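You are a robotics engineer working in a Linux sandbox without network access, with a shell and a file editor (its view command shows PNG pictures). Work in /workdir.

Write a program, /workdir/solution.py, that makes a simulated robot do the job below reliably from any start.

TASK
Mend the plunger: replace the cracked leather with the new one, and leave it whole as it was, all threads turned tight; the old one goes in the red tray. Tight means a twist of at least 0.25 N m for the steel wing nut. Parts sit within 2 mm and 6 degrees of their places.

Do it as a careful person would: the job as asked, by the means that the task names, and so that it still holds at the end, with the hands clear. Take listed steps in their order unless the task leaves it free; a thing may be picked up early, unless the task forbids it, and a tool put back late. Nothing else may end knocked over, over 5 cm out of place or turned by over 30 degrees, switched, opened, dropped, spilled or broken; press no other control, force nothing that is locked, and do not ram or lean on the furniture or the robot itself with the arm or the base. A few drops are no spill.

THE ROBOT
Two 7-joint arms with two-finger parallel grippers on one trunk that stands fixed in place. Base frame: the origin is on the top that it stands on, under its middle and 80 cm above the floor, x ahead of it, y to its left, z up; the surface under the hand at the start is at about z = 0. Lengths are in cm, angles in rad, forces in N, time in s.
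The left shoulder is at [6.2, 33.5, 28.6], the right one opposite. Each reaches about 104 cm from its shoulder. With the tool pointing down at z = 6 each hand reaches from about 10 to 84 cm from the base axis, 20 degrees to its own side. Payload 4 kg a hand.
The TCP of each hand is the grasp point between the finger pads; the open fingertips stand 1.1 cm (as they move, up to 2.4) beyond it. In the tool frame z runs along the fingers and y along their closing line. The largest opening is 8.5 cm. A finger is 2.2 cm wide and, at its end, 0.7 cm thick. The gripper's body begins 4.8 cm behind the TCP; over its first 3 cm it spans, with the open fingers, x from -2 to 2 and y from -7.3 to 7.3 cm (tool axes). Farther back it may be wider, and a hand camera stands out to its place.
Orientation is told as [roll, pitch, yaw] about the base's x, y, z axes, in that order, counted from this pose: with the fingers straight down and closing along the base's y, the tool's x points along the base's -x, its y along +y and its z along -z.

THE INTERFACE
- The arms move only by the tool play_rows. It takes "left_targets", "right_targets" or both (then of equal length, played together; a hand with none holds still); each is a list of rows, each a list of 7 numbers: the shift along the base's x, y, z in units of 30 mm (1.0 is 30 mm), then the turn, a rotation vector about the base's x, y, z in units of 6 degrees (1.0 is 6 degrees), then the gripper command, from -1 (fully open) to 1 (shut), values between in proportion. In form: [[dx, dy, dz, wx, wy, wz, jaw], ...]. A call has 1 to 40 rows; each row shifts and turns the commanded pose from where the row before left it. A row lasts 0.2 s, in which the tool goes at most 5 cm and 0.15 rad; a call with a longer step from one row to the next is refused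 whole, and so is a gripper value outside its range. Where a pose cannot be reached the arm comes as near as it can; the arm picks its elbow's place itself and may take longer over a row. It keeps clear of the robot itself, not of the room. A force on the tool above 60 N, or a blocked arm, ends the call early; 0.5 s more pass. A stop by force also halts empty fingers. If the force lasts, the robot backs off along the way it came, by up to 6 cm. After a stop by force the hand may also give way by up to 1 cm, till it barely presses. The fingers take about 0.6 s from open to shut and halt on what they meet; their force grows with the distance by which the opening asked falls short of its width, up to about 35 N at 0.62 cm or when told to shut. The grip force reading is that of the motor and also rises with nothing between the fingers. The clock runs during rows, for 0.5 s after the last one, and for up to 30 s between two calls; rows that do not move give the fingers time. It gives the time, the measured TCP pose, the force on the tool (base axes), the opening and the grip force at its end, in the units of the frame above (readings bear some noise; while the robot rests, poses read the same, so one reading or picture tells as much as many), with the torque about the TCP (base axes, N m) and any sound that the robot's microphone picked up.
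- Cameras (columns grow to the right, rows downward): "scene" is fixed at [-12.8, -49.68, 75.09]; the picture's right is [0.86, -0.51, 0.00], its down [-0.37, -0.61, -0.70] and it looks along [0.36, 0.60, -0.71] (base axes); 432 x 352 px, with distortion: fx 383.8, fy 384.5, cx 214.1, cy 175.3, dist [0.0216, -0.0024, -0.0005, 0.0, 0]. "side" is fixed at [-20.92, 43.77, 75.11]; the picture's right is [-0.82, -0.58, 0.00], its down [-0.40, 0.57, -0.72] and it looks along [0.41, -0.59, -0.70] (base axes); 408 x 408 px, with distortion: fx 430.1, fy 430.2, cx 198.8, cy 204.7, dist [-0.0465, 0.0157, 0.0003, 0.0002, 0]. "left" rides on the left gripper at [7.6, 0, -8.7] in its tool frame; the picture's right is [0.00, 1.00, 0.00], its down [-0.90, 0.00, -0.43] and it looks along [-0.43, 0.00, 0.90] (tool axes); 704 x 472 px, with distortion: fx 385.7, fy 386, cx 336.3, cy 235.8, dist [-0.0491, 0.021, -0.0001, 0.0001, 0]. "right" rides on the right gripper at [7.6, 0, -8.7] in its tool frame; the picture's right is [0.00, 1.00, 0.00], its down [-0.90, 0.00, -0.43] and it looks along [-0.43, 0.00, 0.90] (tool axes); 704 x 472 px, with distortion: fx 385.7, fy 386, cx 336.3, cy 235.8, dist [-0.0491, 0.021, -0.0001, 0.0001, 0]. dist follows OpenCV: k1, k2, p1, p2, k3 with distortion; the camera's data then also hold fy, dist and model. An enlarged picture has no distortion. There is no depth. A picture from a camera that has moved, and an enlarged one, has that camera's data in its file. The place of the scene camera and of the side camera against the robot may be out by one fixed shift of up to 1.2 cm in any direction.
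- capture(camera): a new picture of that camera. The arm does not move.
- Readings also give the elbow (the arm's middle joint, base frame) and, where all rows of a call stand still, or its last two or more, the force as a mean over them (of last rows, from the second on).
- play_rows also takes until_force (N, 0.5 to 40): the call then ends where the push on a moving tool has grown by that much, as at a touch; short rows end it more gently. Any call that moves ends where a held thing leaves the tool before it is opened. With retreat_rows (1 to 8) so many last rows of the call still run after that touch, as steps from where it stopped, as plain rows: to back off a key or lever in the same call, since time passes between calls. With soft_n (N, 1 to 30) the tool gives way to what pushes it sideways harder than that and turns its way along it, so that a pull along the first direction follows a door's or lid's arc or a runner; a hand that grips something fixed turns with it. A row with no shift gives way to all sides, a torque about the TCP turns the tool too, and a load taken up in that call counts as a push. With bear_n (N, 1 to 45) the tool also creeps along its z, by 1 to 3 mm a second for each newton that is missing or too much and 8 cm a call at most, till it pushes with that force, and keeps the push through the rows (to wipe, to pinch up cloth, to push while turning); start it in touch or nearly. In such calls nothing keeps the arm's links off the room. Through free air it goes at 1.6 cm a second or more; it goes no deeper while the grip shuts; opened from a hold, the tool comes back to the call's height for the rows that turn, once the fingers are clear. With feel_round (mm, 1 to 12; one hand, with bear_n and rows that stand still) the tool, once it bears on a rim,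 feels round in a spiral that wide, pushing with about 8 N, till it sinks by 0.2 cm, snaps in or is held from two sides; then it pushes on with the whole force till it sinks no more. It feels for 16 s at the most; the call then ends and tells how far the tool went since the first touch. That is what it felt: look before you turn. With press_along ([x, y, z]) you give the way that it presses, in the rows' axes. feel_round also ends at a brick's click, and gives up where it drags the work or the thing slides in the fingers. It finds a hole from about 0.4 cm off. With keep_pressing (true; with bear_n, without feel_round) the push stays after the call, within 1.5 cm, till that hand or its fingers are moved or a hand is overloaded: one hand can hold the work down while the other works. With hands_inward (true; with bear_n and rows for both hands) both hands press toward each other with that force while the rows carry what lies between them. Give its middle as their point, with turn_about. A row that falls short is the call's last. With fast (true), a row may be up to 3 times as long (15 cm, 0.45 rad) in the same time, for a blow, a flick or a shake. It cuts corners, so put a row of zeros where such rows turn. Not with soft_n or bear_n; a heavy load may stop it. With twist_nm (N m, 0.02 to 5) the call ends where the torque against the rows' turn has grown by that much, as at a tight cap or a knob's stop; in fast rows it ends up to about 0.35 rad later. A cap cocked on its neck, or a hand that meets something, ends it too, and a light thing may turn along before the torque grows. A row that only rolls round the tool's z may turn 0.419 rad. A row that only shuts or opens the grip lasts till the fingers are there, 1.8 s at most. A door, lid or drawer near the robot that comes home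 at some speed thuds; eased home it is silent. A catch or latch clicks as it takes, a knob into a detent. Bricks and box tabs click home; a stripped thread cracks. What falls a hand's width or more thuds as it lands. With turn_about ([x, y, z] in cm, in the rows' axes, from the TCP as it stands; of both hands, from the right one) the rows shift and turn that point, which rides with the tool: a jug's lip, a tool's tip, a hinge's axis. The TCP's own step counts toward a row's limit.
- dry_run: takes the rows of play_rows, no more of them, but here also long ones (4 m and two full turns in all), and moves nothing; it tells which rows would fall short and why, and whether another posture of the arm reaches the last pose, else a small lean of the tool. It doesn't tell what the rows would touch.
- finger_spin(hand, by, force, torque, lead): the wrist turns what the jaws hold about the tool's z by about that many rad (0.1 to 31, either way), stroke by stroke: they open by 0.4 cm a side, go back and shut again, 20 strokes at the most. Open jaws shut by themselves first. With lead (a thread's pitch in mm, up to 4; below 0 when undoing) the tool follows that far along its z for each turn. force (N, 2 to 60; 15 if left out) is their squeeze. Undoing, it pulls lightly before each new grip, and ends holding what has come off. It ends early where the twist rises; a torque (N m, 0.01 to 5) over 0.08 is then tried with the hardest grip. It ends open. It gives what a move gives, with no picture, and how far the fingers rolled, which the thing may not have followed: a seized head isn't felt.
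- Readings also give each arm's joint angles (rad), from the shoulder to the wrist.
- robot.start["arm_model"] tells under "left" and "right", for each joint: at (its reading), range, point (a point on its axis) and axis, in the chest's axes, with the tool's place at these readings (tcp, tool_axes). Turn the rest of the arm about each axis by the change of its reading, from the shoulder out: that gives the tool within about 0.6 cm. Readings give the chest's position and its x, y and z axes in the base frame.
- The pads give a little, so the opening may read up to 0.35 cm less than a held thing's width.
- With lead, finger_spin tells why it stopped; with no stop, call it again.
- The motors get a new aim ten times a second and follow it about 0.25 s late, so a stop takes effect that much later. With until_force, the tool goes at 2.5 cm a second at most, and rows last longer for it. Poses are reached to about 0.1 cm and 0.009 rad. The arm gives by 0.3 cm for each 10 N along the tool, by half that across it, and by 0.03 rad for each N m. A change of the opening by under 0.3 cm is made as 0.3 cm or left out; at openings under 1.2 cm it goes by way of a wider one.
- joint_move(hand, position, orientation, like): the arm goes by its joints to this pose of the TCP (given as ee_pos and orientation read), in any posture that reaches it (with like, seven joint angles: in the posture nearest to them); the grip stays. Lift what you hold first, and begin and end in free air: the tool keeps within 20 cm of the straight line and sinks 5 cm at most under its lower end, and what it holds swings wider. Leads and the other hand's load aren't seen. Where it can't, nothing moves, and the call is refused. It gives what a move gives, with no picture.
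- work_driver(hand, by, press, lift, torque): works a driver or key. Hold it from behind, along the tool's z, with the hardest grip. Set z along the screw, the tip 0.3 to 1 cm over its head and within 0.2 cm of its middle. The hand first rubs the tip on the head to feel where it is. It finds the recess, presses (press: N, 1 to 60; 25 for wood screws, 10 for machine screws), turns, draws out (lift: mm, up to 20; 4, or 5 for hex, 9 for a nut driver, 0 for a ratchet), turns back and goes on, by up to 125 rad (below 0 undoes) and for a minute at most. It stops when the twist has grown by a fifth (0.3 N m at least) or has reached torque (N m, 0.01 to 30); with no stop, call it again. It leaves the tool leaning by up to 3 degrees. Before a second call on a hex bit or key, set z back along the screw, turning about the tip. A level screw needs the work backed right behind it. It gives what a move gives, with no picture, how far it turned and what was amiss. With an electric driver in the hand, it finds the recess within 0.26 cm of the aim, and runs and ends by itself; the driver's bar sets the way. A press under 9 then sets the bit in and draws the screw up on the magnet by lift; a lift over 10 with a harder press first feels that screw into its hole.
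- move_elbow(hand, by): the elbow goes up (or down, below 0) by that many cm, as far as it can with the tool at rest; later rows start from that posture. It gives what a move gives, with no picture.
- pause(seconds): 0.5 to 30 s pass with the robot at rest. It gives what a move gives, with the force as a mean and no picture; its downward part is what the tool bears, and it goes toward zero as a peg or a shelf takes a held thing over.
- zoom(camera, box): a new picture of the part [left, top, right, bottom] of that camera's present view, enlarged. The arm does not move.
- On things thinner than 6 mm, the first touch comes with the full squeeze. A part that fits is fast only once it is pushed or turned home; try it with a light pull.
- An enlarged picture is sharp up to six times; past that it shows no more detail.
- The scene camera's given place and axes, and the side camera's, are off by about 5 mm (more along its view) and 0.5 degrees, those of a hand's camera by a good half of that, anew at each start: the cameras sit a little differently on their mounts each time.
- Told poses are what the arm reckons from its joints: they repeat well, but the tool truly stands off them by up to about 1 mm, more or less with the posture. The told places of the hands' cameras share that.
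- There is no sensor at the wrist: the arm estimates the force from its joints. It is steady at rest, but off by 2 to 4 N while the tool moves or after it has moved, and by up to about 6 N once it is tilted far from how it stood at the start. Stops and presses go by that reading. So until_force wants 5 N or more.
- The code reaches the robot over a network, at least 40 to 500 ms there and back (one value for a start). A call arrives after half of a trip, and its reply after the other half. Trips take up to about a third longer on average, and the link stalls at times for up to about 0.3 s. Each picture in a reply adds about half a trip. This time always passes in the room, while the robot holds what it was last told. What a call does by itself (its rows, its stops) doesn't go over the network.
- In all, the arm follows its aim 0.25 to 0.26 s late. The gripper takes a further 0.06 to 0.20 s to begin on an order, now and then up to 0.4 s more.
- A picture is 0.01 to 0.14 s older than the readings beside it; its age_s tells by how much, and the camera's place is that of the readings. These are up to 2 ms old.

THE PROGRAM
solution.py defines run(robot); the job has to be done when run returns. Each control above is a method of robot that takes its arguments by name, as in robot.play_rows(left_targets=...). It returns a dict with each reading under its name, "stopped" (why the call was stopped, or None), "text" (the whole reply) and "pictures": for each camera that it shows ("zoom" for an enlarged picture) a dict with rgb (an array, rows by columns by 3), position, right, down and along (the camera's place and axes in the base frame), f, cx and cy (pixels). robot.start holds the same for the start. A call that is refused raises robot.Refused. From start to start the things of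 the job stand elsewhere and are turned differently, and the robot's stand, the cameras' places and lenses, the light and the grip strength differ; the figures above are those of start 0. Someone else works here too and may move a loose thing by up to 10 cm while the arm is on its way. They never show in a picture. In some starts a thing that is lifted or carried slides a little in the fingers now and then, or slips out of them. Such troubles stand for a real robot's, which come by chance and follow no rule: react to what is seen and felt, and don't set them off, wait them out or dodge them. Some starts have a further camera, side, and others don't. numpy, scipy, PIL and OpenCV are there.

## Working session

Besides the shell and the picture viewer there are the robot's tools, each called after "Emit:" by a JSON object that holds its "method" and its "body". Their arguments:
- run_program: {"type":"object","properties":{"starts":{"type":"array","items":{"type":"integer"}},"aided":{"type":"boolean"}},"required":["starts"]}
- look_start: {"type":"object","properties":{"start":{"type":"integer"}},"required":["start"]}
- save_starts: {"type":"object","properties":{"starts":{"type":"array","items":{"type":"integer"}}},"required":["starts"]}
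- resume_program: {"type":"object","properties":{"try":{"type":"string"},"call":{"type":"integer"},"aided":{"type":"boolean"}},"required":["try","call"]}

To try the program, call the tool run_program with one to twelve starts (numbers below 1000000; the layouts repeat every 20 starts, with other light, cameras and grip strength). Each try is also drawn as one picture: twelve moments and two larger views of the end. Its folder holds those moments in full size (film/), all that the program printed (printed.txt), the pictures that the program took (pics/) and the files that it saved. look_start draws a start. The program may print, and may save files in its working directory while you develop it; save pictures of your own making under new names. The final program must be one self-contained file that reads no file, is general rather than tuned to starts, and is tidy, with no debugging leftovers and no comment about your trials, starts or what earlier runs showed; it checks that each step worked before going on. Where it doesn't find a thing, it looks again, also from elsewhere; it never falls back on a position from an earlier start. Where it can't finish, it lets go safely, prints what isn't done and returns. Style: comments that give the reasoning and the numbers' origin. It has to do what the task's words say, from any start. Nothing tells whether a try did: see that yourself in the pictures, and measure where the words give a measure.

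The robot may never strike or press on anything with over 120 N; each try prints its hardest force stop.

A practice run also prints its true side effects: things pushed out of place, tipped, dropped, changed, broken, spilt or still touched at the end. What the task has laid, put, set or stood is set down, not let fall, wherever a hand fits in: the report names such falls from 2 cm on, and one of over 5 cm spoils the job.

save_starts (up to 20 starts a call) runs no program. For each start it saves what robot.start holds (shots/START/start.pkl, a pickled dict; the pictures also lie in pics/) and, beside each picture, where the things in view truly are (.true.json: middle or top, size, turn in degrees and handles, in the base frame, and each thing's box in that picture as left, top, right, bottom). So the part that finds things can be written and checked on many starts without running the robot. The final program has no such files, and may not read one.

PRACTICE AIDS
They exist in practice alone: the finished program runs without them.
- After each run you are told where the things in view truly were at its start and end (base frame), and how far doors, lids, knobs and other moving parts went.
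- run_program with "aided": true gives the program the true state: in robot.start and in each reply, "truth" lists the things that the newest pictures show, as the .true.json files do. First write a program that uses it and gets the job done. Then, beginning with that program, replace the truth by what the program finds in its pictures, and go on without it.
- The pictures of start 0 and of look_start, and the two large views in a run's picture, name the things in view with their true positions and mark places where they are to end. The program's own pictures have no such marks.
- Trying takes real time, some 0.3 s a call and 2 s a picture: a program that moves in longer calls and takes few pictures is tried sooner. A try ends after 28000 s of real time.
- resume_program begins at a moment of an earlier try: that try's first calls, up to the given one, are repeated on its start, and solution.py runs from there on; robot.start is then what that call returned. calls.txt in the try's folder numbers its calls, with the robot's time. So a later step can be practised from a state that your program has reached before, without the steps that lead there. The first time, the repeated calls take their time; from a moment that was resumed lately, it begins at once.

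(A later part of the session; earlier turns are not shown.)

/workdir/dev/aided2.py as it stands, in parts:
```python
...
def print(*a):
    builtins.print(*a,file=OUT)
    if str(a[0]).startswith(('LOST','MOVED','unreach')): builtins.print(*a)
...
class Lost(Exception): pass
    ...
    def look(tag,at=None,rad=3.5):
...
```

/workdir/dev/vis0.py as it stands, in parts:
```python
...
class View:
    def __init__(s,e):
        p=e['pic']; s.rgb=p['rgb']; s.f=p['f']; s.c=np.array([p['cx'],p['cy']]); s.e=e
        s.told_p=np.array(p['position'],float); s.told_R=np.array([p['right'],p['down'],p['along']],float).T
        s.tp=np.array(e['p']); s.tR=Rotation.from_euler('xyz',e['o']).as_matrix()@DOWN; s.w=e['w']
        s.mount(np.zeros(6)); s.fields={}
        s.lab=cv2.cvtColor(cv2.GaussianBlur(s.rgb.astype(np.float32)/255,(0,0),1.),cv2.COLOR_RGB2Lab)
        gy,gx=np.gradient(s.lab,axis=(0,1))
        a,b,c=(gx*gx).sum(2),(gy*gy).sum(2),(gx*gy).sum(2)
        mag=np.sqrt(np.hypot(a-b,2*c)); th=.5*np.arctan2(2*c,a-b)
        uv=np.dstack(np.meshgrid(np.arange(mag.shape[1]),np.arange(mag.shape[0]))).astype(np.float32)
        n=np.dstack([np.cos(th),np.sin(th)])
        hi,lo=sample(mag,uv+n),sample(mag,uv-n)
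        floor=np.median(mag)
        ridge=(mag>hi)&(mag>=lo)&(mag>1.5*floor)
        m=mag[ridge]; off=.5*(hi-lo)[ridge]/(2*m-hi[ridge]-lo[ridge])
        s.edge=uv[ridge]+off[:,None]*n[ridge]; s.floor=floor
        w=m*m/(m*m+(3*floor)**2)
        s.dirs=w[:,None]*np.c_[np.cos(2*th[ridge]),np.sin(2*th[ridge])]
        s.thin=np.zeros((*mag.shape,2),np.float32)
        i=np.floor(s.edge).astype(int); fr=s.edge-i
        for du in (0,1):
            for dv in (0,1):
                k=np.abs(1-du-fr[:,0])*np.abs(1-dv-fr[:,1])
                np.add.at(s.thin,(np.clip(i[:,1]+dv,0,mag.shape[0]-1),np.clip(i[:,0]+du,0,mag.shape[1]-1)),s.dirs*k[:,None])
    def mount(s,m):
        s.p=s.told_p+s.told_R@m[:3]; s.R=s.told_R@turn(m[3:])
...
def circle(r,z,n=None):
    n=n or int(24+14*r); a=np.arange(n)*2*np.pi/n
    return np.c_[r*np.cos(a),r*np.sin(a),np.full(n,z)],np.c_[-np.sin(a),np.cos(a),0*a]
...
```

View /workdir/pics/m1.png

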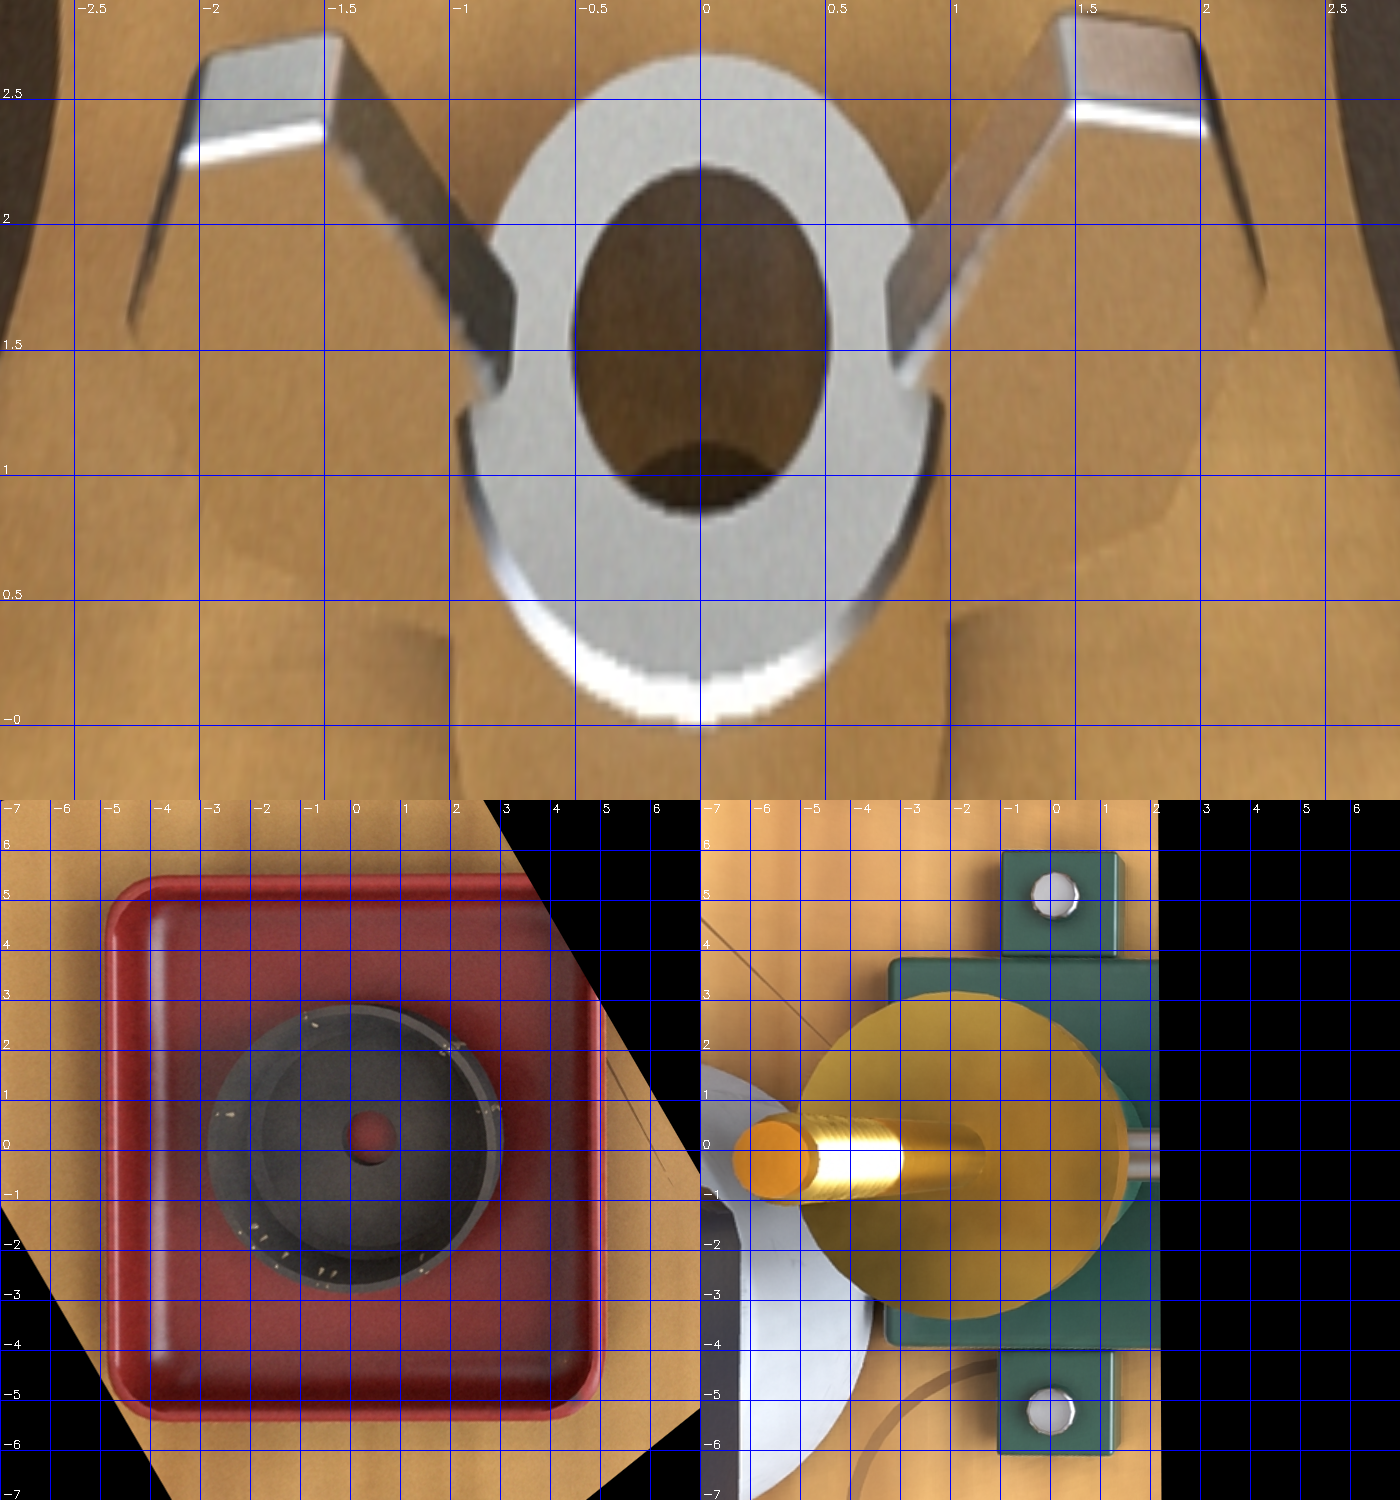

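```bash
cd /workdir && cat > dev/p1_geometry.py <<'E'
"""Mend the plunger: wing nut off, spreader off, cracked leather into the red tray,
new leather on, spreader on, wing nut on and tight.

The right hand does the work and its camera does all the looking.  Every part is round, so
each is found by laying a model of its circles over the edges in a picture.  Lengths are in
cm, in the base frame; yaw, pitch and tilt are in degrees.  The parts' sizes were measured
in close pictures; where the things stand is found anew by looking.
"""
import cv2
import numpy as np
from scipy.spatial.transform import Rotation

UP = np.array([0., 0., 1.])
FINGERS_DOWN = np.diag([-1., 1., -1.])      # the tool's axes at orientation [0, 0, 0]


class Trouble(Exception):
    """A step did not go as planned; it may be tried again after a new look."""


class GiveUp(Exception):
    """The job cannot be finished."""


# ---------------------------------------------------------------- geometry

def turn(rotvec):
    return Rotation.from_rotvec(rotvec).as_matrix()


def spin(degrees):
    return turn(UP * np.radians(degrees))


def swing(a, b):
    """The shortest rotation vector that takes unit vector a to b."""
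    normal = np.cross(a, b)
    sine = np.linalg.norm(normal)
    return normal * np.arctan2(sine, a @ b) / sine if sine > 1e-9 else np.zeros(3)


def angle_between(a, b):
    return np.degrees(np.arccos(np.clip(a @ b, -1, 1)))


def bearing(vector):
    return np.degrees(np.arctan2(vector[1], vector[0]))


def apart(a, b):
    """Distance as seen from above."""
    return np.linalg.norm((np.asarray(a) - b)[..., :2], axis=-1)


def grid(xs, ys, zs):
    return np.stack(np.meshgrid(xs, ys, zs, indexing="ij"), -1).reshape(-1, 3)


def around(reach, step):
    """Offsets from -reach to reach, with 0 among them."""
    count = int(round(reach / step))
    return np.arange(-count, count + 1) * step


def fingertip(opening):
    """How far the fingertips stand beyond the TCP.  They ride on 5.7 cm links, which gives
    the stated 1.1 cm when open and 2.4 cm when shut."""
    return np.sqrt(5.715 ** 2 - (opening / 2 - 0.56) ** 2) - 3.28


class Pose:
    """A tool pose: turned by yaw about the vertical, then leant by a level rotation vector.
    Yaw is not wrapped, so it also tells which way round the wrist has to go."""

    def __init__(self, p, yaw, lean=(0, 0, 0)):
        self.p, self.yaw, self.lean = np.array(p, float), float(yaw), np.array(lean, float)
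        self.R = turn(self.lean) @ spin(yaw) @ FINGERS_DOWN

    @staticmethod
    def from_axes(p, R, near_yaw):
        lean = swing(-UP, R[:, 2])
        yaw = bearing((turn(-lean) @ R @ FINGERS_DOWN)[:, 0])
        return Pose(p, near_yaw + (yaw - near_yaw + 180) % 360 - 180, lean)

    @staticmethod
    def pitched(p, yaw, pitch):
        """Leant about the jaws' closing line, which stays level."""
        return Pose(p, yaw, spin(yaw) @ [0, np.radians(pitch), 0])

    def at(self, p):
        return Pose(p, self.yaw, self.lean)

    def up(self, rise):
        return self.at(self.p + UP * rise)

    def level(self, z):
        return self.up(z - self.p[2])

    def toward(self, other, share):
        return Pose(self.p + share * (other.p - self.p), self.yaw + share * (other.yaw - self.yaw),
                    self.lean + share * (other.lean - self.lean))

    def steps_to(self, other, step=3.0, roll=22.0):
        """Poses a row apart.  A row may turn 0.15 rad (8 degrees are used), or 0.419 rad
        where it only rolls round the tool's z."""
        way = np.linalg.norm(other.p - self.p)
        swept = abs(other.yaw - self.yaw) + np.degrees(np.linalg.norm(other.lean - self.lean))
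        rolls = way < 0.2 and max(np.linalg.norm(self.lean), np.linalg.norm(other.lean)) < 0.002
        count = int(np.ceil(max(way / step, swept / (roll if rolls else min(roll, 8)), 0.5) - 1e-6))
        return [self.toward(other, (i + 1) / count) for i in range(count)]
E
cat > dev/p2_things.py <<'E'


# ---------------------------------------------------------------- the things

class Shape:
    """A thing's sharp edges (points with tangents) and the solids that may hide them.
    Its origin is the middle of its underside and z is its axis.

    circles: (radius, z); lines: lists of corners; rings: (inner radius, outer radius,
    bottom, top); wing: the convex outline (radius, z) of two wings along x."""

    WING_FACE = 0.19                        # half a wing's thickness

    def __init__(self, circles=(), lines=(), rings=(), wing=None):
        self.rings, self.wing = rings, None if wing is None else np.array(wing)
        lines, points, tangents = list(lines), [], []
        if wing is not None:
            lines += [[(side * r, face * self.WING_FACE, z) for r, z in wing]
                      for side in (1, -1) for face in (1, -1)]
        for radius, z in circles:
            a = np.linspace(0, 2 * np.pi, int(24 + 14 * radius), endpoint=False)
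            points.append(np.c_[radius * np.cos(a), radius * np.sin(a), np.full_like(a, z)])
            tangents.append(np.c_[-np.sin(a), np.cos(a), np.zeros_like(a)])
        for corners in map(np.array, lines):
            for a, b in zip(corners, corners[1:]):
                length = np.linalg.norm(b - a)
                count = int(np.ceil(length / 0.3))
                points.append(a + np.outer((np.arange(count) + 0.5) / count, b - a))
                tangents.append(np.tile((b - a) / length, (count, 1)))
        self.points, self.tangents = np.vstack(points), np.vstack(tangents)
        self.middle = UP * (self.points[:, 2].min() + self.points[:, 2].max()) / 2
        self.size = np.linalg.norm(self.points - self.middle, axis=1).max()

    def inside(self, q):
        """Solids count 0.3 mm smaller than they are, so that they don't hide their own edges."""
        radius, z = np.hypot(q[..., 0], q[..., 1]), q[..., 2]
        hit = np.zeros(z.shape, bool)
        for inner, outer, bottom, top in self.rings:
            hit |= ((radius > inner + 0.03) | (inner == 0)) & (radius < outer - 0.03) \
                & (z > bottom + 0.03) & (z < top - 0.03)
        if self.wing is not None:
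            in_wing = np.abs(q[..., 1]) < self.WING_FACE - 0.03
            for (r0, z0), (r1, z1) in zip(self.wing, np.roll(self.wing, -1, axis=0)):
                in_wing &= (z1 - z0) * (np.abs(q[..., 0]) - r0) - (r1 - r0) * (z - z0) > 0.03
            hit |= in_wing
        return hit


class Placed:
    """A shape at a place, with the share of its edges that a picture bore out."""

    def __init__(self, shape, p, R=np.eye(3), score=0.0):
        self.shape, self.p, self.R, self.score = shape, np.array(p, float), R, score
        self.axis = R[:, 2]
        self.tilt = angle_between(self.axis, UP)
        self.middle = self.p + R @ shape.middle
        self.points = self.p + shape.points @ R.T
        self.tangents = shape.tangents @ R.T
        self.bottom = self.points[:, 2].min()

    def hides(self, eye, points):
        """Which of the points it hides from the eye; each line of sight is walked in 1 mm steps."""
        way = (eye - points) / np.linalg.norm(eye - points, axis=-1, keepdims=True)
        nearest = ((self.middle - points) * way).sum(-1)
        close = np.linalg.norm(points + nearest[..., None] * way - self.middle, axis=-1) < self.shape.size
        walk = nearest[close][:, None] + around(self.shape.size, 0.1)
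        q = (points[close][:, None] + walk[..., None] * way[close][:, None] - self.p) @ self.R
        hidden = np.zeros(close.shape, bool)
        hidden[close] = (self.shape.inside(q) & (walk > 0.03)).any(1)
        return hidden


LEATHER = Shape(circles=[(0.575, 0.4), (2.675, 1.7), (2.855, 1.7), (2.48, 0.6), (2.84, 0.6),
                         (0.575, 0.0), (2.55, 0.0)],
                rings=[(0.575, 2.6, 0.0, 0.4), (2.48, 2.84, 0.3, 0.6), (2.66, 2.85, 0.6, 1.7)])
SPREADER = Shape(circles=[(0.55, 3.0), (1.3, 3.0), (1.3, 1.03), (2.39, 0.8), (2.39, 0.35),
                          (0.55, 0.0), (2.1, 0.0)],
                 rings=[(0.55, 1.3, 0.0, 3.0), (0.55, 2.39, 0.3, 0.8), (0.55, 2.1, 0.0, 0.8)])
NUT = Shape(circles=[(0.53, 1.28), (0.95, 1.28), (0.53, 0.0), (1.0, 0.0)],
            rings=[(0.53, 1.0, 0.0, 1.2), (0.53, 0.95, 1.1, 1.28)],
            wing=[(0.8, 1.3), (1.5, 2.4), (2.03, 2.3), (2.28, 1.65), (1.85, 0.75), (1.0, 0.38)])

ROD_TOP = 11.2
LEATHER_SEAT, SPREADER_SEAT, NUT_SEAT = 6.2, 6.6, 9.6     # undersides, when assembled
PITCH = 0.15                                              # of the right-hand thread
ROD_END = Shape(circles=[(0.4, 0.0), (0.5, -0.1)], rings=[(0, 0.5, -0.2, -0.1), (0, 0.4, -0.2, 0.0)])
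ROD = Shape(circles=[(0.4, ROD_TOP), (2.5, LEATHER_SEAT)],
            rings=[(0, 0.5, 6.0, ROD_TOP), (0, 2.5, 5.5, LEATHER_SEAT)])
# The assembled plunger from above: leather's rim, spreader's disc and hub, nut's top face.
PLUNGER = Shape(circles=[(2.855, 7.9), (2.675, 7.9), (2.39, 7.4), (1.3, 7.63), (1.3, 9.6),
                         (0.95, 10.88), (0.53, 10.88), (0.4, ROD_TOP)],
                rings=[(2.66, 2.85, 6.2, 7.9), (0, 2.39, 6.2, 7.4), (0, 1.3, 7.0, 9.6),
                       (0, 0.95, 9.0, 10.88), (0, 0.42, 9.0, ROD_TOP)])
# All that the plunger may cover in a picture, with some margin.
PLUNGER_BULK = Shape(circles=[(3.3, 0.0), (3.3, 12.3)], rings=[(0, 3.3, 0.0, 12.3)])
# The tray's rim is 11 x 10 cm with corners rounded by 1 cm.
TRAY_FLOOR, TRAY_RIM = 0.4, 1.8
TRAY = Shape(lines=[[(-4.5, s * 4.95, 1.65), (4.5, s * 4.95, 1.65)] for s in (1, -1)]
             + [[(s * 5.45, -4.0, 1.65), (s * 5.45, 4.0, 1.65)] for s in (1, -1)])
E
cat > dev/p3_vision.py <<'E'


# ---------------------------------------------------------------- pictures

def sample(image, pixels):
    """Bilinear lookup at any array of pixels; zero outside.  remap wants them as a 2-D block."""
    flat = pixels.reshape(-1, 2).astype(np.float32)
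    block = np.pad(flat, ((0, 1024 - len(flat) % 1024), (0, 0))).reshape(-1, 1024, 2)
    values = cv2.remap(image, block, None, cv2.INTER_LINEAR).reshape(-1, *image.shape[2:])
    return values[:len(flat)].reshape(*pixels.shape[:-1], *image.shape[2:])


def edge_map(rgb):
    """Thin colour edges, as vectors at twice their direction's angle (so that the side that
    is lighter doesn't matter).  Their length saturates at 1 a few times above the picture's
    own grain: tan leather on wood then counts as much as brass on black, in any light."""
    lab = cv2.cvtColor(cv2.GaussianBlur(rgb.astype(np.float32) / 255, (0, 0), 1.0), cv2.COLOR_RGB2Lab)
    dv, du = np.gradient(lab, axis=(0, 1))
    cosine, sine = (du * du - dv * dv).sum(2), 2 * (du * dv).sum(2)
    strength, double = np.sqrt(np.hypot(cosine, sine)), np.arctan2(sine, cosine)
    height, width = strength.shape
    pixels = np.dstack(np.meshgrid(np.arange(width), np.arange(height)))
    across = np.dstack([np.cos(double / 2), np.sin(double / 2)])
    ahead, behind = sample(strength, pixels + across), sample(strength, pixels - across)
    grain = np.median(strength)
    crest = (strength > ahead) & (strength >= behind) & (strength > 1.5 * grain)
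    peak, ahead, behind, double = strength[crest], ahead[crest], behind[crest], double[crest]
    # A parabola through the three values gives the crest between the pixels.
    exact = pixels[crest] + across[crest] * (0.5 * (ahead - behind) / (2 * peak - ahead - behind))[:, None]
    vectors = np.c_[np.cos(double), np.sin(double)] * (peak ** 2 / (peak ** 2 + (3 * grain) ** 2))[:, None]
    edges = np.zeros((height, width, 2), np.float32)
    for corner in np.ndindex(2, 2):
        cell = np.floor(exact).astype(int) + corner
        share = (1 - np.abs(exact - cell)).prod(1)
        np.add.at(edges, (cell[:, 1].clip(0, height - 1), cell[:, 0].clip(0, width - 1)),
                  vectors * share[:, None])
    return edges


class View:
    """An undistorted picture of the hand's camera, with the tool's pose at that moment."""

    def __init__(self, picture, tool, opening, mount):
        self.rgb, self.tool, self.opening = picture["rgb"], tool, opening
        self.f, self.centre = picture["f"], np.array([picture["cx"], picture["cy"]])
        self.told_eye = np.array(picture["position"], float)
        self.told_axes = np.array([picture["right"], picture["down"], picture["along"]], float).T
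        self.edges, self.blurred = edge_map(self.rgb), {}
        self.set_mount(mount)

    def set_mount(self, mount):
        """mount: the camera's shift and turn from its told place, in the tool's axes."""
        self.eye = self.told_eye + self.tool.R @ mount[:3]
        self.axes = turn(self.tool.R @ mount[3:]) @ self.told_axes

    def project(self, points):
        q = (points - self.eye) @ self.axes
        return self.centre + self.f * q[..., :2] / np.maximum(q[..., 2:], 0.1)

    def scale(self, point):
        """Pixels to the cm at that point."""
        return self.f / np.linalg.norm(point - self.eye)

    def outline(self, points, tangents):
        """Pixels of edge points and the edges' normals there."""
        pixels = self.project(points)
        along = self.project(points + 0.01 * tangents) - pixels
        along /= np.linalg.norm(along, axis=-1, keepdims=True) + 1e-12
        return pixels, along[..., ::-1] * [-1, 1]

    def support(self, pixels, normals, blur):
        """1 on a clear edge of that direction, falling off over blur pixels; 0 on average in clutter."""
        if blur not in self.blurred:
            self.blurred[blur] = cv2.GaussianBlur(self.edges, (0, 0), blur) * np.float32(2.507 * blur)
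        found = sample(self.blurred[blur], pixels)
        nu, nv = normals[..., 0], normals[..., 1]
        return np.minimum(found[..., 0] * (nu * nu - nv * nv) + found[..., 1] * 2 * nu * nv, 1.2)

    def sees(self, points, others=()):
        """Which points lie in the picture, hidden neither by a finger nor by the other things."""
        pixels = self.project(points)
        seen = ((pixels > 2) & (pixels < np.array(self.rgb.shape[1::-1]) - 3)).all(-1)
        eye, sight = (self.eye - self.tool.p) @ self.tool.R, (points - self.eye) @ self.tool.R
        for x in np.linspace(-1.15, 1.15, 7):       # slices through the 2.2 cm wide fingers
            share = (x - eye[0]) / np.minimum(sight[..., 0], -1e-6)
            outward = np.abs(eye[1] + share * sight[..., 1]) - self.opening / 2
            back = fingertip(self.opening) - eye[2] - share * sight[..., 2]
            # A finger is 0.7 cm thick at its end, and its links spread out from there.
            seen &= ~((share < 1) & (back > -0.1) & (outward > 0) & (outward < 0.85 + 0.55 * back))
        for other in others:
            seen &= ~other.hides(self.eye, points)
        return seen

    def hue(self, points):
        """log(red / green) and log(blue / green), which shade and exposure hardly change."""
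        smooth = cv2.GaussianBlur(self.rgb.astype(np.float32), (0, 0), 1.5)
        logs = np.log(sample(smooth, self.project(points)) + 10)
        return logs[..., [0, 2]] - logs[..., 1:2]


def search(view, shape, places, turns, step, others=(), count=1):
    """The best matches, 2 cm apart at least, of a shape over all places (a grid of that step)
    and turns.  Edges are blurred by half a step, so that none falls between two places."""
    centre = places.mean(0)
    blur = round(max(1.0, 0.5 * step * view.scale(centre)), 1)
    best, best_turn = np.full(len(places), -1.0), np.zeros(len(places), int)
    for index, R in enumerate(turns):
        model = Placed(shape, centre, R)
        shown = np.flatnonzero(~np.any([t.hides(view.eye, model.points) for t in (model, *others)], 0))
        shown = shown[::1 + len(shown) // 120]
        for start in range(0, len(places) if len(shown) else 0, 4000):
            batch = slice(start, start + 4000)
            points = (places[batch, None] - centre + model.points[shown]).astype(np.float32)
            scores = view.support(*view.outline(points, model.tangents[shown]), blur).mean(1)
            best_turn[batch][scores > best[batch]] = index
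            best[batch] = np.maximum(best[batch], scores)
    matches = []
    while len(matches) < count and (best.max() > 0 or not matches):
        i = best.argmax()
        matches.append(Placed(shape, places[i], turns[best_turn[i]], best[i]))
        best[apart(places, places[i]) < 2] = -1
    return matches


def pull_to_edges(outlines, slack, blurs):
    """Gauss-Newton on the edge support.  outlines(x) gives (view, pixels, normals) for each
    view; x starts at zero and is held there by priors as wide as slack.  Returns x and the
    mean support."""
    x, prior = np.zeros(len(slack)), np.asarray(slack, float) ** -2
    for blur in blurs:
        for _ in range(5):
            now = outlines(x)
            slopes = np.array([np.concatenate([((moved[1] - pixels) * normals).sum(1) / 1e-4
                                               for (_, pixels, normals), moved in zip(now, outlines(x + nudge))])
                               for nudge in 1e-4 * np.eye(len(x))])
            behind, weight, ahead = (np.concatenate([view.support(pixels + side * normals, normals, blur).clip(0)
                                                     for view, pixels, normals in now]) for side in (-0.5, 0, 0.5))
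            # Neighbouring points share their errors, so four of them count as one.
            x += np.linalg.solve((slopes * weight) @ slopes.T / (4 * blur ** 2) + np.diag(prior),
                                 slopes @ (ahead - behind) / 4 - prior * x)
    return x, weight.mean()


def fit(view, guess, shift, tilt, twist=0.0, others=(), squash=0.0):
    """Refines a guess that is right to about 1.5 mm.  shift (cm along x, y, z), tilt and twist
    (degrees) say how far it may be out; squash, how oval the jaws may have pressed it."""
    shown = view.sees(guess.points, (guess, *others))
    if shown.sum() < 20:
        return Placed(guess.shape, guess.p, guess.R)
    arms, tangents = guess.points[shown] - guess.middle, guess.tangents[shown]
    closing = view.tool.R[:, 1]
    crosswise = np.cross(closing, guess.axis)

    def outlines(x):
        change = turn(guess.R @ x[3:6]) @ (np.eye(3) - x[6] * np.outer(closing, closing)
                                           + x[7] * np.outer(crosswise, crosswise))
        return [(view, *view.outline(guess.middle + x[:3] + arms @ change.T, tangents @ change.T))]

    slack = np.r_[shift, np.radians([tilt, tilt, twist]), squash, squash / 4] + 1e-5
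    scale = view.scale(guess.middle)
    x, score = pull_to_edges(outlines, slack, [round(max(1.0, cm * scale), 1) for cm in (0.07, 0.04, 0.022)])
    R = turn(guess.R @ x[3:6]) @ guess.R
    return Placed(guess.shape, guess.middle + x[:3] - R @ guess.shape.middle, R, score)


def calibrate(views, rough):
    """The plunger's axis and the camera's true mount, from views with the hand turned to
    several sides: an error in the mount turns with the hand, while the plunger stays."""
    places = rough + grid(around(1.4, 0.1), around(1.4, 0.1), [0])
    apparent = np.concatenate([search(view, PLUNGER, places, [np.eye(3)], 0.1)[0].p[:2] for view in views])
    system = np.vstack([np.c_[np.eye(2), -view.tool.R[:2, :2]] for view in views])
    first = np.linalg.lstsq(system, apparent, rcond=None)[0]
    start = np.r_[first, 0, 0, 0, 0]
    plunger = Placed(PLUNGER, [*first[:2], 0])
    shown = []
    for view in views:
        view.set_mount(start[2:])
        shown.append(view.sees(plunger.points, [plunger]))

    def outlines(x):
        for view in views:
            view.set_mount(start[2:] + x[2:])
        return [(view, *view.outline(plunger.points[s] + [*x[:2], 0], plunger.tangents[s]))
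                for view, s in zip(views, shown)]

    # The mount is out by about 3 mm and 0.3 degrees, says the robot's description.
    x, score = pull_to_edges(outlines, [0.3, 0.3, 0.3, 0.3, 0.4, 0.005, 0.005, 0.005], (8, 6, 4, 3, 2, 1.5))
    return plunger.p + [*x[:2], 0], start[2:] + x[2:], score
E
cat > dev/t1.py <<'E'
import sys,pickle,time
exec(''.join(open(f'/workdir/dev/{n}.py').read() for n in('p1_geometry','p2_things','p3_vision')))
def load(run): return pickle.load(open(f'/workdir/runs/{run}/log.pkl','rb'))
def V(e,m=np.zeros(6)): return View(e['pic'],Pose.from_axes(e['p'],Rotation.from_euler('xyz',e['o']).as_matrix()@FINGERS_DOWN,-120),e['w'],m)
def draw(v,things,others=()):
    im=v.rgb[:470,:,::-1].copy()
    for t in things:
        for u in v.project(t.points[v.sees(t.points,(t,*others))]): cv2.circle(im,(int(u[0]*16),int(u[1]*16)),20,(255,0,255),-1,cv2.LINE_AA,4)
    return im
def sheet(ims,out,cols=3,w=None):
    ims=list(ims)
    if w: ims=[cv2.resize(i,(w,w*470//704),interpolation=cv2.INTER_AREA) for i in ims]
    while len(ims)%cols: ims.append(ims[0]*0)
    cv2.imwrite(out,np.vstack([np.hstack(ims[i:i+cols]) for i in range(0,len(ims),cols)]))
def truth(e,n):
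    for t in e['truth']:
        if n in t['name']: return t
if __name__=='__main__':
  np.set_printoptions(precision=2,suppress=True,linewidth=150); ims=[]
  for run,idx in (('009_start1',[3,4,5,6]),('012_start8',[2,3,4,5,6]),('012_start3',[2,3,4,5,6])):
    L=load(run); P=np.array(truth(L[0],'nut')['centre'])*[1,1,0]; t0=time.time()
    ax,m,s=calibrate([V(L[i]) for i in idx],P+[.5,-.4,0]); print(run,ax-P,m[:3],np.degrees(m[3:]),round(s,2),round(time.time()-t0,1))
    for i,e in enumerate(L):
        tag=e['tag']; w=tag.split()
        if w[0] not in('held','parked','above','around','hover','rod'): continue
        key,shape,half=(('nut',NUT,1.2) if 'nut' in tag else ('spreader',SPREADER,1.5) if 'spreader' in tag else ('cracked',LEATHER,.85) if 'old' in tag else ('new',LEATHER,.85))
        v=V(e,m); t0=time.time(); oth=[]
        if w[0]=='hover' or tag=='rod bare':
            g=search(v,ROD_END,ax+UP*ROD_TOP+grid(around(.3,.03),around(.3,.03),[0]),[np.eye(3)],.03)[0]; f=fit(v,g,[.05,.05,0],0); c=P+UP*ROD_TOP
        else:
            T=truth(e,key); c=np.array(T['centre'])-UP*half
            turns=[spin(a) for a in range(0,180,6)] if shape is NUT else [np.eye(3)]
            if w[0]=='rod': oth=[Placed(ROD,ax)]
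            if w[0]=='rod' and shape is SPREADER: oth.append(Placed(LEATHER,ax+UP*6.2))
            g=search(v,shape,c+[.3,.2,0]+grid(around(.8,.1),around(.8,.1),[0]),turns,.1,oth)[0]
            f=fit(v,g,[.2,.2,.2],3,5*(shape is NUT),oth,squash=.06*(w[0]=='held' and shape is LEATHER))
        print(f'  {i:2d} {tag:24s}',f.p-c,'tilt %.1f'%f.tilt,'score %.2f %.2f'%(g.score,f.score),'yaw %.0f/%.0f'%(bearing(f.R[:,0])%180,T['yaw']%180) if shape is NUT and w[0]!='hover' else '','%.1fs'%(time.time()-t0))
        if run.endswith('8') and w[0] in('held','hover'): ims.append(draw(v,[f],oth))
  sheet(ims,'/workdir/pics/m1.png',4,480)
E
python dev/t1.py
```

```text
009_start1 [0.02 0.   0.  ] [ 0.05 -0.14 -0.08] [ 0.14 -0.1   0.03] 0.75 0.5
  10 held nut                 [-0.01  0.05  0.02] tilt 1.5 score 0.77 0.74 yaw 61/61 0.1s
  11 held nut                 [-0.05 -0.05  0.02] tilt 1.3 score 0.72 0.75 yaw 92/91 0.1s
  12 parked nut               [ 0.03 -0.    0.02] tilt 0.8 score 0.68 0.74 yaw 91/91 0.1s
  13 rod spreader             [-0.03 -0.01 -0.  ] tilt 0.2 score 0.94 0.82  0.0s
  14 held spreader            [-0.04 -0.04 -0.01] tilt 0.2 score 0.71 0.84  0.0s
  15 held spreader            [ 0.02  0.02 -0.04] tilt 0.2 score 0.67 0.88  0.0s
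  16 parked spreader          [-0.02 -0.08 -0.05] tilt 0.3 score 0.82 0.81  0.0s
  17 rod old                  [-0.01 -0.02 -0.08] tilt 0.1 score 0.71 0.65  0.0s
  18 held old                 [-0.02 -0.01  0.04] tilt 0.2 score 0.44 0.62  0.0s
  20 held old                 [ 0.03 -0.04  0.02] tilt 0.1 score 0.54 0.72  0.0s
  22 rod bare                 [ 0.01 -0.01  0.  ] tilt 0.0 score 0.36 0.53  0.0s
  24 above new leather        [-0.05  0.01 -0.05] tilt 0.1 score 0.60 0.69  0.0s
  25 around new leather       [-0.04 -0.03 -0.02] tilt 0.0 score 0.76 0.68  0.0s
  26 held new leather         [ 0.01  0.01 -0.05] tilt 0.1 score 0.51 0.73  0.0s
  27 held new leather         [ 0.01 -0.02  0.01] tilt 0.3 score 0.52 0.65  0.0s
  29 rod new                  [-0.04 -0.03 -0.04] tilt 0.1 score 0.77 0.77  0.0s
  30 above brass spreader     [-0.01 -0.05 -0.06] tilt 0.2 score 0.90 0.81  0.0s
  31 around brass spreader    [-0.04 -0.06 -0.03] tilt 0.2 score 0.82 0.86  0.0s
  32 held brass spreader      [0.06 0.   0.05] tilt 0.1 score 0.68 0.83  0.0s
  33 held brass spreader      [-0.06  0.04 -0.06] tilt 0.3 score 0.65 0.81  0.0s
  35 rod new spreader         [ 0.01 -0.08 -0.05] tilt 0.3 score 0.82 0.79  0.0s
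  36 above steel wing nut     [ 0.03 -0.01  0.02] tilt 1.1 score 0.67 0.66 yaw 91/91 0.1s
  37 around steel wing nut    [ 0.  0. -0.] tilt 1.3 score 0.82 0.74 yaw 91/91 0.1s
  38 held steel wing nut      [-0.    0.03  0.  ] tilt 1.6 score 0.79 0.78 yaw 91/91 0.1s
  39 held steel wing nut      [-0.    0.04  0.04] tilt 1.5 score 0.81 0.77 yaw 61/61 0.1s
012_start8 [ 0.04 -0.02  0.  ] [ 0.08  0.08 -0.09] [-0.16 -0.13  0.15] 0.71 0.6
   9 held nut                 [ 0.05 -0.05 -0.04] tilt 1.7 score 0.79 0.76 yaw 127/127 0.1s
  10 held nut                 [-0.07 -0.06  0.  ] tilt 2.1 score 0.77 0.75 yaw 36/37 0.1s
  11 parked nut               [-0.04 -0.06  0.07] tilt 1.1 score 0.64 0.80 yaw 37/37 0.1s
  12 rod spreader             [ 0.   -0.04 -0.02] tilt 0.3 score 0.83 0.88  0.0s
  13 held spreader            [-0.06 -0.02 -0.05] tilt 0.2 score 0.79 0.86  0.0s
  14 held spreader            [-0.04 -0.01 -0.04] tilt 0.3 score 0.88 0.92  0.0s
  15 parked spreader          [-0.06 -0.04 -0.05] tilt 0.4 score 0.86 0.90  0.0s
  16 rod old                  [ 0.02 -0.08 -0.06] tilt 0.1 score 0.68 0.69  0.0s
  17 held old                 [ 0.03 -0.03  0.04] tilt 0.4 score 0.53 0.72  0.0s
  19 held old                 [ 0.02 -0.05  0.07] tilt 0.5 score 0.57 0.78  0.0s
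  21 rod bare                 [ 0.04 -0.06 -0.  ] tilt 0.0 score 0.44 0.56  0.0s
  23 above new leather        [ 0.05 -0.03 -0.02] tilt 0.0 score 0.86 0.81  0.0s
  24 around new leather       [ 0.04 -0.03 -0.01] tilt 0.1 score 0.77 0.77  0.0s
  25 held new leather         [ 0.01 -0.08  0.06] tilt 0.2 score 0.62 0.79  0.0s
  26 hover new leather        [-0.   -0.09 -0.  ] tilt 0.0 score 0.40 0.55  0.0s
  27 held new leather         [-0.   -0.1   0.03] tilt 0.6 score 0.57 0.76  0.0s
  29 rod new                  [ 0.   -0.07 -0.06] tilt 0.2 score 0.77 0.78  0.0s
  30 above brass spreader     [-0.03 -0.07 -0.06] tilt 0.4 score 0.92 0.88  0.0s
  31 around brass spreader    [-0.04 -0.05 -0.03] tilt 0.4 score 0.95 0.93  0.0s
  32 held brass spreader      [ 0.02 -0.1   0.  ] tilt 0.3 score 0.82 0.84  0.0s
  33 hover brass spreader     [ 0.09 -0.1   0.  ] tilt 0.0 score 0.44 0.55  0.0s
  34 held brass spreader      [ 0.07 -0.11 -0.01] tilt 0.0 score 0.85 0.87  0.0s
  36 rod new spreader         [-0.03 -0.   -0.04] tilt 0.4 score 1.04 0.87  0.0s
  37 above steel wing nut     [-0.05 -0.07  0.03] tilt 1.2 score 0.67 0.75 yaw 37/37 0.1s
  38 around steel wing nut    [-0.02 -0.1   0.03] tilt 1.7 score 0.82 0.77 yaw 37/37 0.1s
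  39 held steel wing nut      [-0.   -0.08  0.02] tilt 2.4 score 0.71 0.73 yaw 36/37 0.1s
  40 hover steel wing nut     [ 0.02 -0.    0.  ] tilt 0.0 score 0.54 0.72  0.0s
  41 held steel wing nut      [ 0.12 -0.04 -0.03] tilt 1.4 score 0.75 0.77 yaw 121/122 0.1s
012_start3 [-0.03  0.01  0.  ] [ 0.17 -0.12 -0.22] [ 0.19  0.43 -0.11] 0.74 0.5
   9 held nut                 [-0.01  0.02  0.01] tilt 1.4 score 0.58 0.79 yaw 152/152 0.1s
```

View /workdir/pics/m1.png

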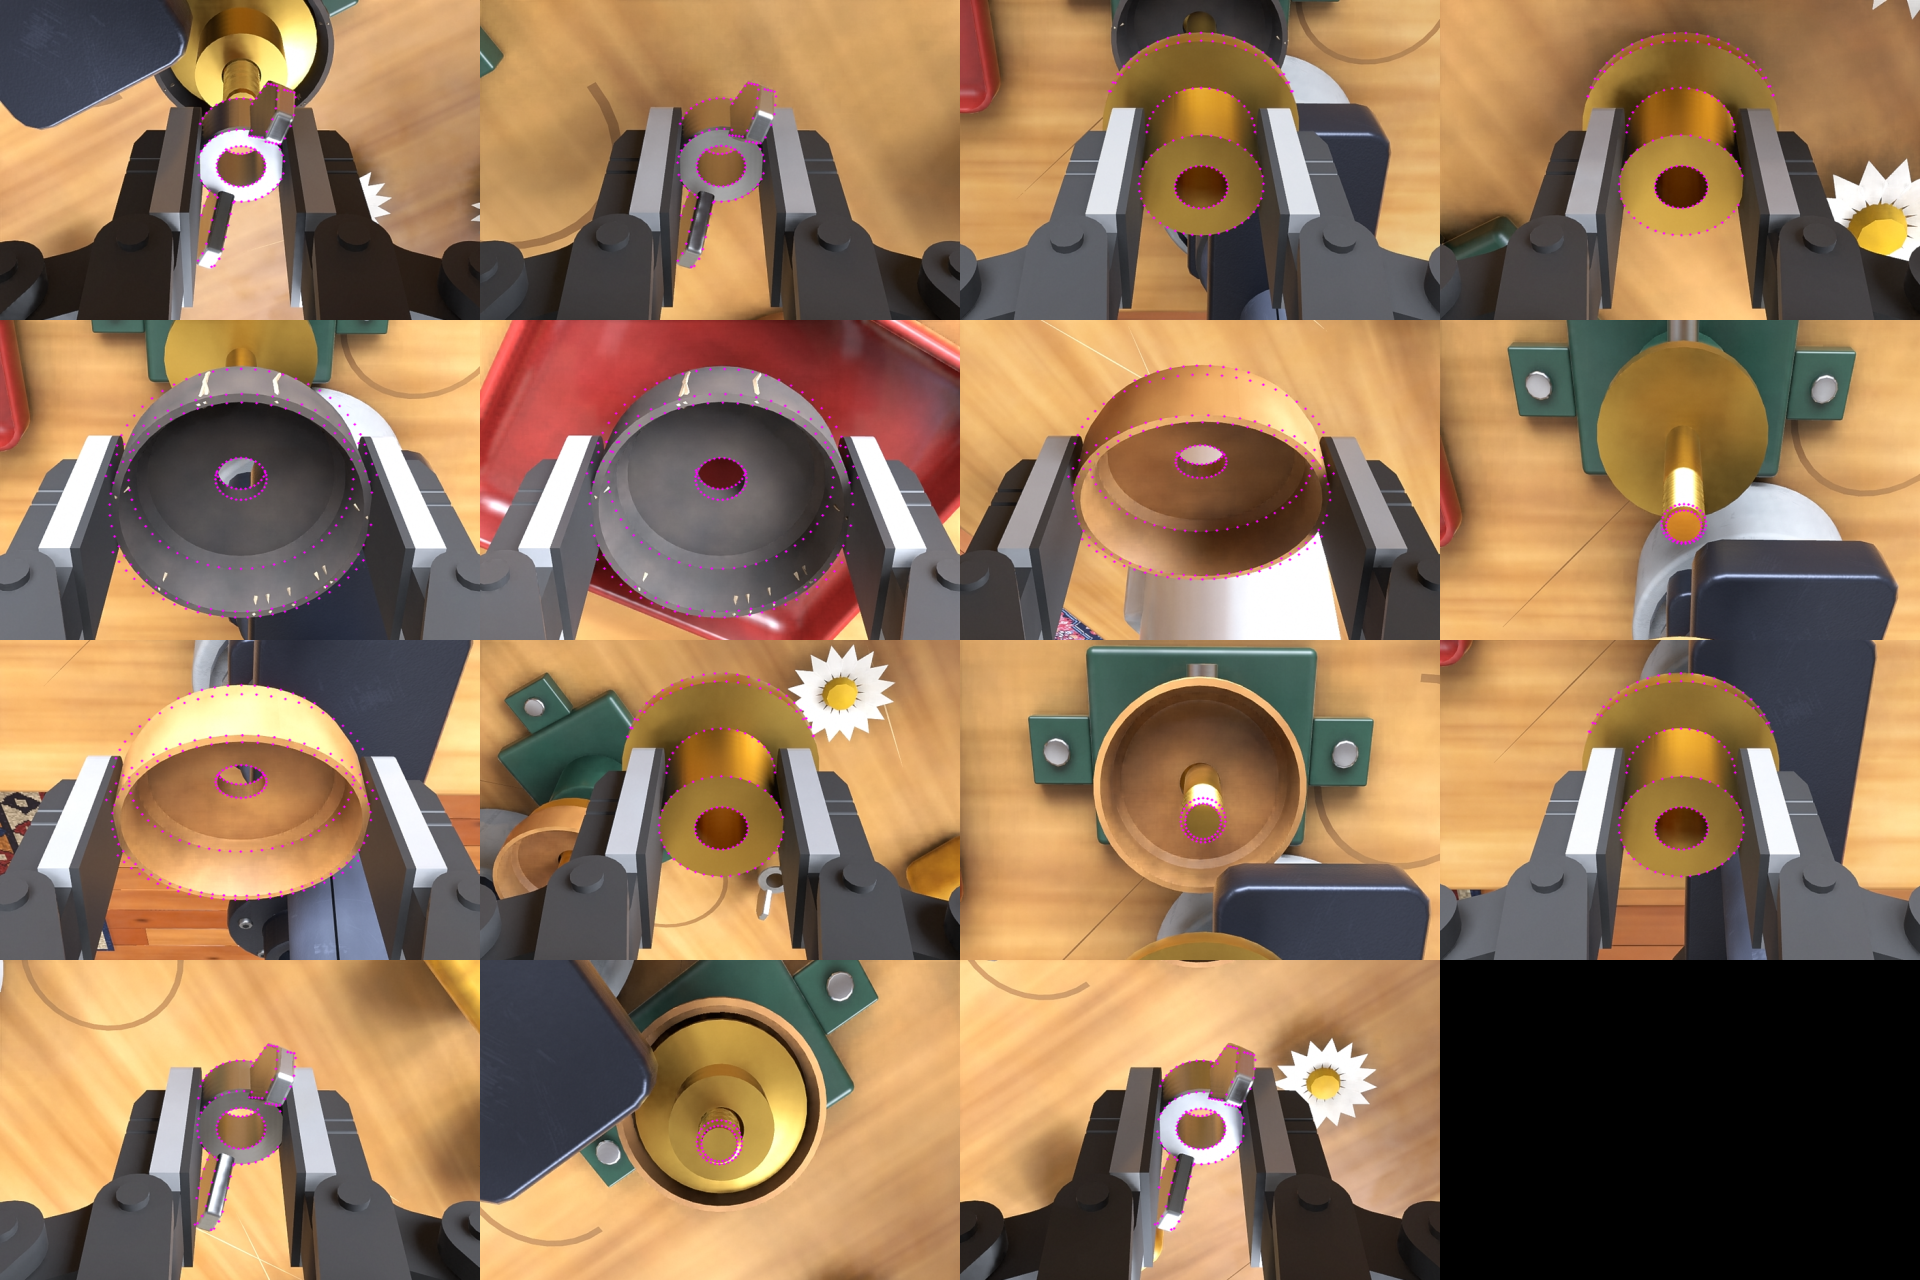

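```bash
cd /workdir && cat > dev/t2.py <<'E'
exec(open('/workdir/dev/t1.py').read().split("if __name__")[0])
from scipy.optimize import minimize
np.set_printoptions(precision=3,suppress=True,linewidth=150)
items=[]
for run,idx in (('009_start1',[3,4,5,6]),('012_start8',[2,3,4,5,6]),('012_start3',[2,3,4,5,6])):
    L=load(run); P=np.array(truth(L[0],'nut')['centre'])*[1,1,0]
    ax,m,s=calibrate([V(L[i]) for i in idx],P)
    for e in L:
        if ('nut' in e['tag'] and e['tag'].split()[0] in('held','parked','above','around')) or e['tag']=='calib':
            v=V(e,m); c=np.array(truth(e,'nut')['centre'])-UP*1.2
            g=search(v,NUT,c+grid(around(.3,.05),around(.3,.05),[0]),[spin(a) for a in range(0,180,4)],.05)[0]
            f=fit(v,g,[.1,.1,.1],0,4)
            if f.score>.55: items.append([v,f])
print(len(items))
def make(x):
    Shape.WING_FACE=x[0]
    return Shape(circles=[(x[1],x[2]),(x[3],x[2]),(x[1],0),(1,0)],rings=NUT.rings,wing=x[4:].reshape(-1,2))
x=np.r_[.19,.53,1.28,.95,NUT.wing.ravel()]
for rnd in range(3):
    sh=make(x); masks=[]
    for it in items:
        it[1]=fit(it[0],Placed(sh,it[1].p,it[1].R),[.1,.1,.1],0,4); masks.append(it[0].sees(it[1].points,[it[1]]))
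    print(np.mean([i[1].score for i in items]))
    n=len(sh.points)
    def outl(d):
        s=make(x+d)
        if len(s.points)!=n: s=sh
        return [(v,*v.outline((f.p+s.points@f.R.T)[m],(s.tangents@f.R.T)[m])) for (v,f),m in zip(items,masks)]
    d,s=pull_to_edges(outl,np.full(len(x),.01),(2,1.5)); x=x+d; print(x,s)
sh=make(x)
print(np.array([fit(v,Placed(sh,f.p,f.R),[.1,.1,.1],4,4).tilt for v,f in items]).round(1))
E
python dev/t2.py
cat > dev/t3.py <<'E'
exec(open('/workdir/dev/t1.py').read().split("if __name__")[0])
from scipy.ndimage import median_filter
ims=[]
xs=np.arange(36,-9,-.25); ys=np.arange(40,-40,-.25); C=grid(xs,ys,[0]).reshape(len(xs),len(ys),3)
for run in ('009_start1','012_start8','012_start3'):
    L=load(run)
    for e in [e for e in L if e['pic']['f']<400][-4:]:
        v=V(e); seen=v.sees(C); h=v.hue(C); wood=np.median(h[seen],0); print(run,e['tag'],wood.round(2),np.percentile(np.abs(h[seen]-wood),60,axis=0).round(3))
        im=sample(v.rgb,v.project(C))[...,::-1]*seen[...,None]
        d=np.dstack([128+300*(h-wood)[...,1],128+0*h[...,0],128+600*(h-wood)[...,0]]).clip(0,255).astype(np.uint8)*seen[...,None]
        ims.append(np.hstack([im,d]))
while len(ims)%3: ims.append(ims[0]*0)
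cv2.imwrite('/workdir/pics/m1.png',np.vstack([np.hstack(ims[i:i+3]) for i in range(0,len(ims),3)]))
E
python dev/t3.py
```

```text
30
0.7050085909194679
[0.186 0.531 1.285 0.954 0.812 1.292 1.515 2.379 2.034 2.292 2.283 1.644 1.87  0.734 1.004 0.371] 0.7552595578052077
0.7321801644479486
[0.185 0.531 1.288 0.954 0.815 1.29  1.519 2.366 2.04  2.285 2.284 1.639 1.882 0.723 1.007 0.364] 0.7629924294308743
0.7424919542232497
[0.185 0.532 1.289 0.955 0.816 1.29  1.519 2.357 2.046 2.28  2.285 1.636 1.89  0.716 1.009 0.358] 0.7688458679955692
[0.7 0.6 0.5 0.6 0.4 0.5 0.3 0.5 0.7 0.6 0.5 0.6 0.6 0.5 0.5 0.6 0.4 2.  2.  1.  1.  1.5 1.8 1.9 0.6 0.6 0.5 0.5 0.2 1.2]
009_start1 survey [ 0.26 -0.44] [0.03  0.034]
009_start1 tray [ 0.25 -0.42] [0.093 0.267]
009_start1 survey [ 0.26 -0.44] [0.031 0.035]
012_start8 survey [ 0.27 -0.43] [0.035 0.028]
012_start8 survey [ 0.27 -0.43] [0.034 0.032]
012_start8 tray [ 0.26 -0.4 ] [0.12  0.293]
012_start8 survey [ 0.26 -0.43] [0.043 0.034]
012_start3 survey [ 0.26 -0.46] [0.026 0.031]
012_start3 lost [ 0.26 -0.47] [0.031 0.037]
012_start3 lost [ 0.27 -0.47] [0.023 0.026]
012_start3 survey [ 0.26 -0.46] [0.036 0.039]
```

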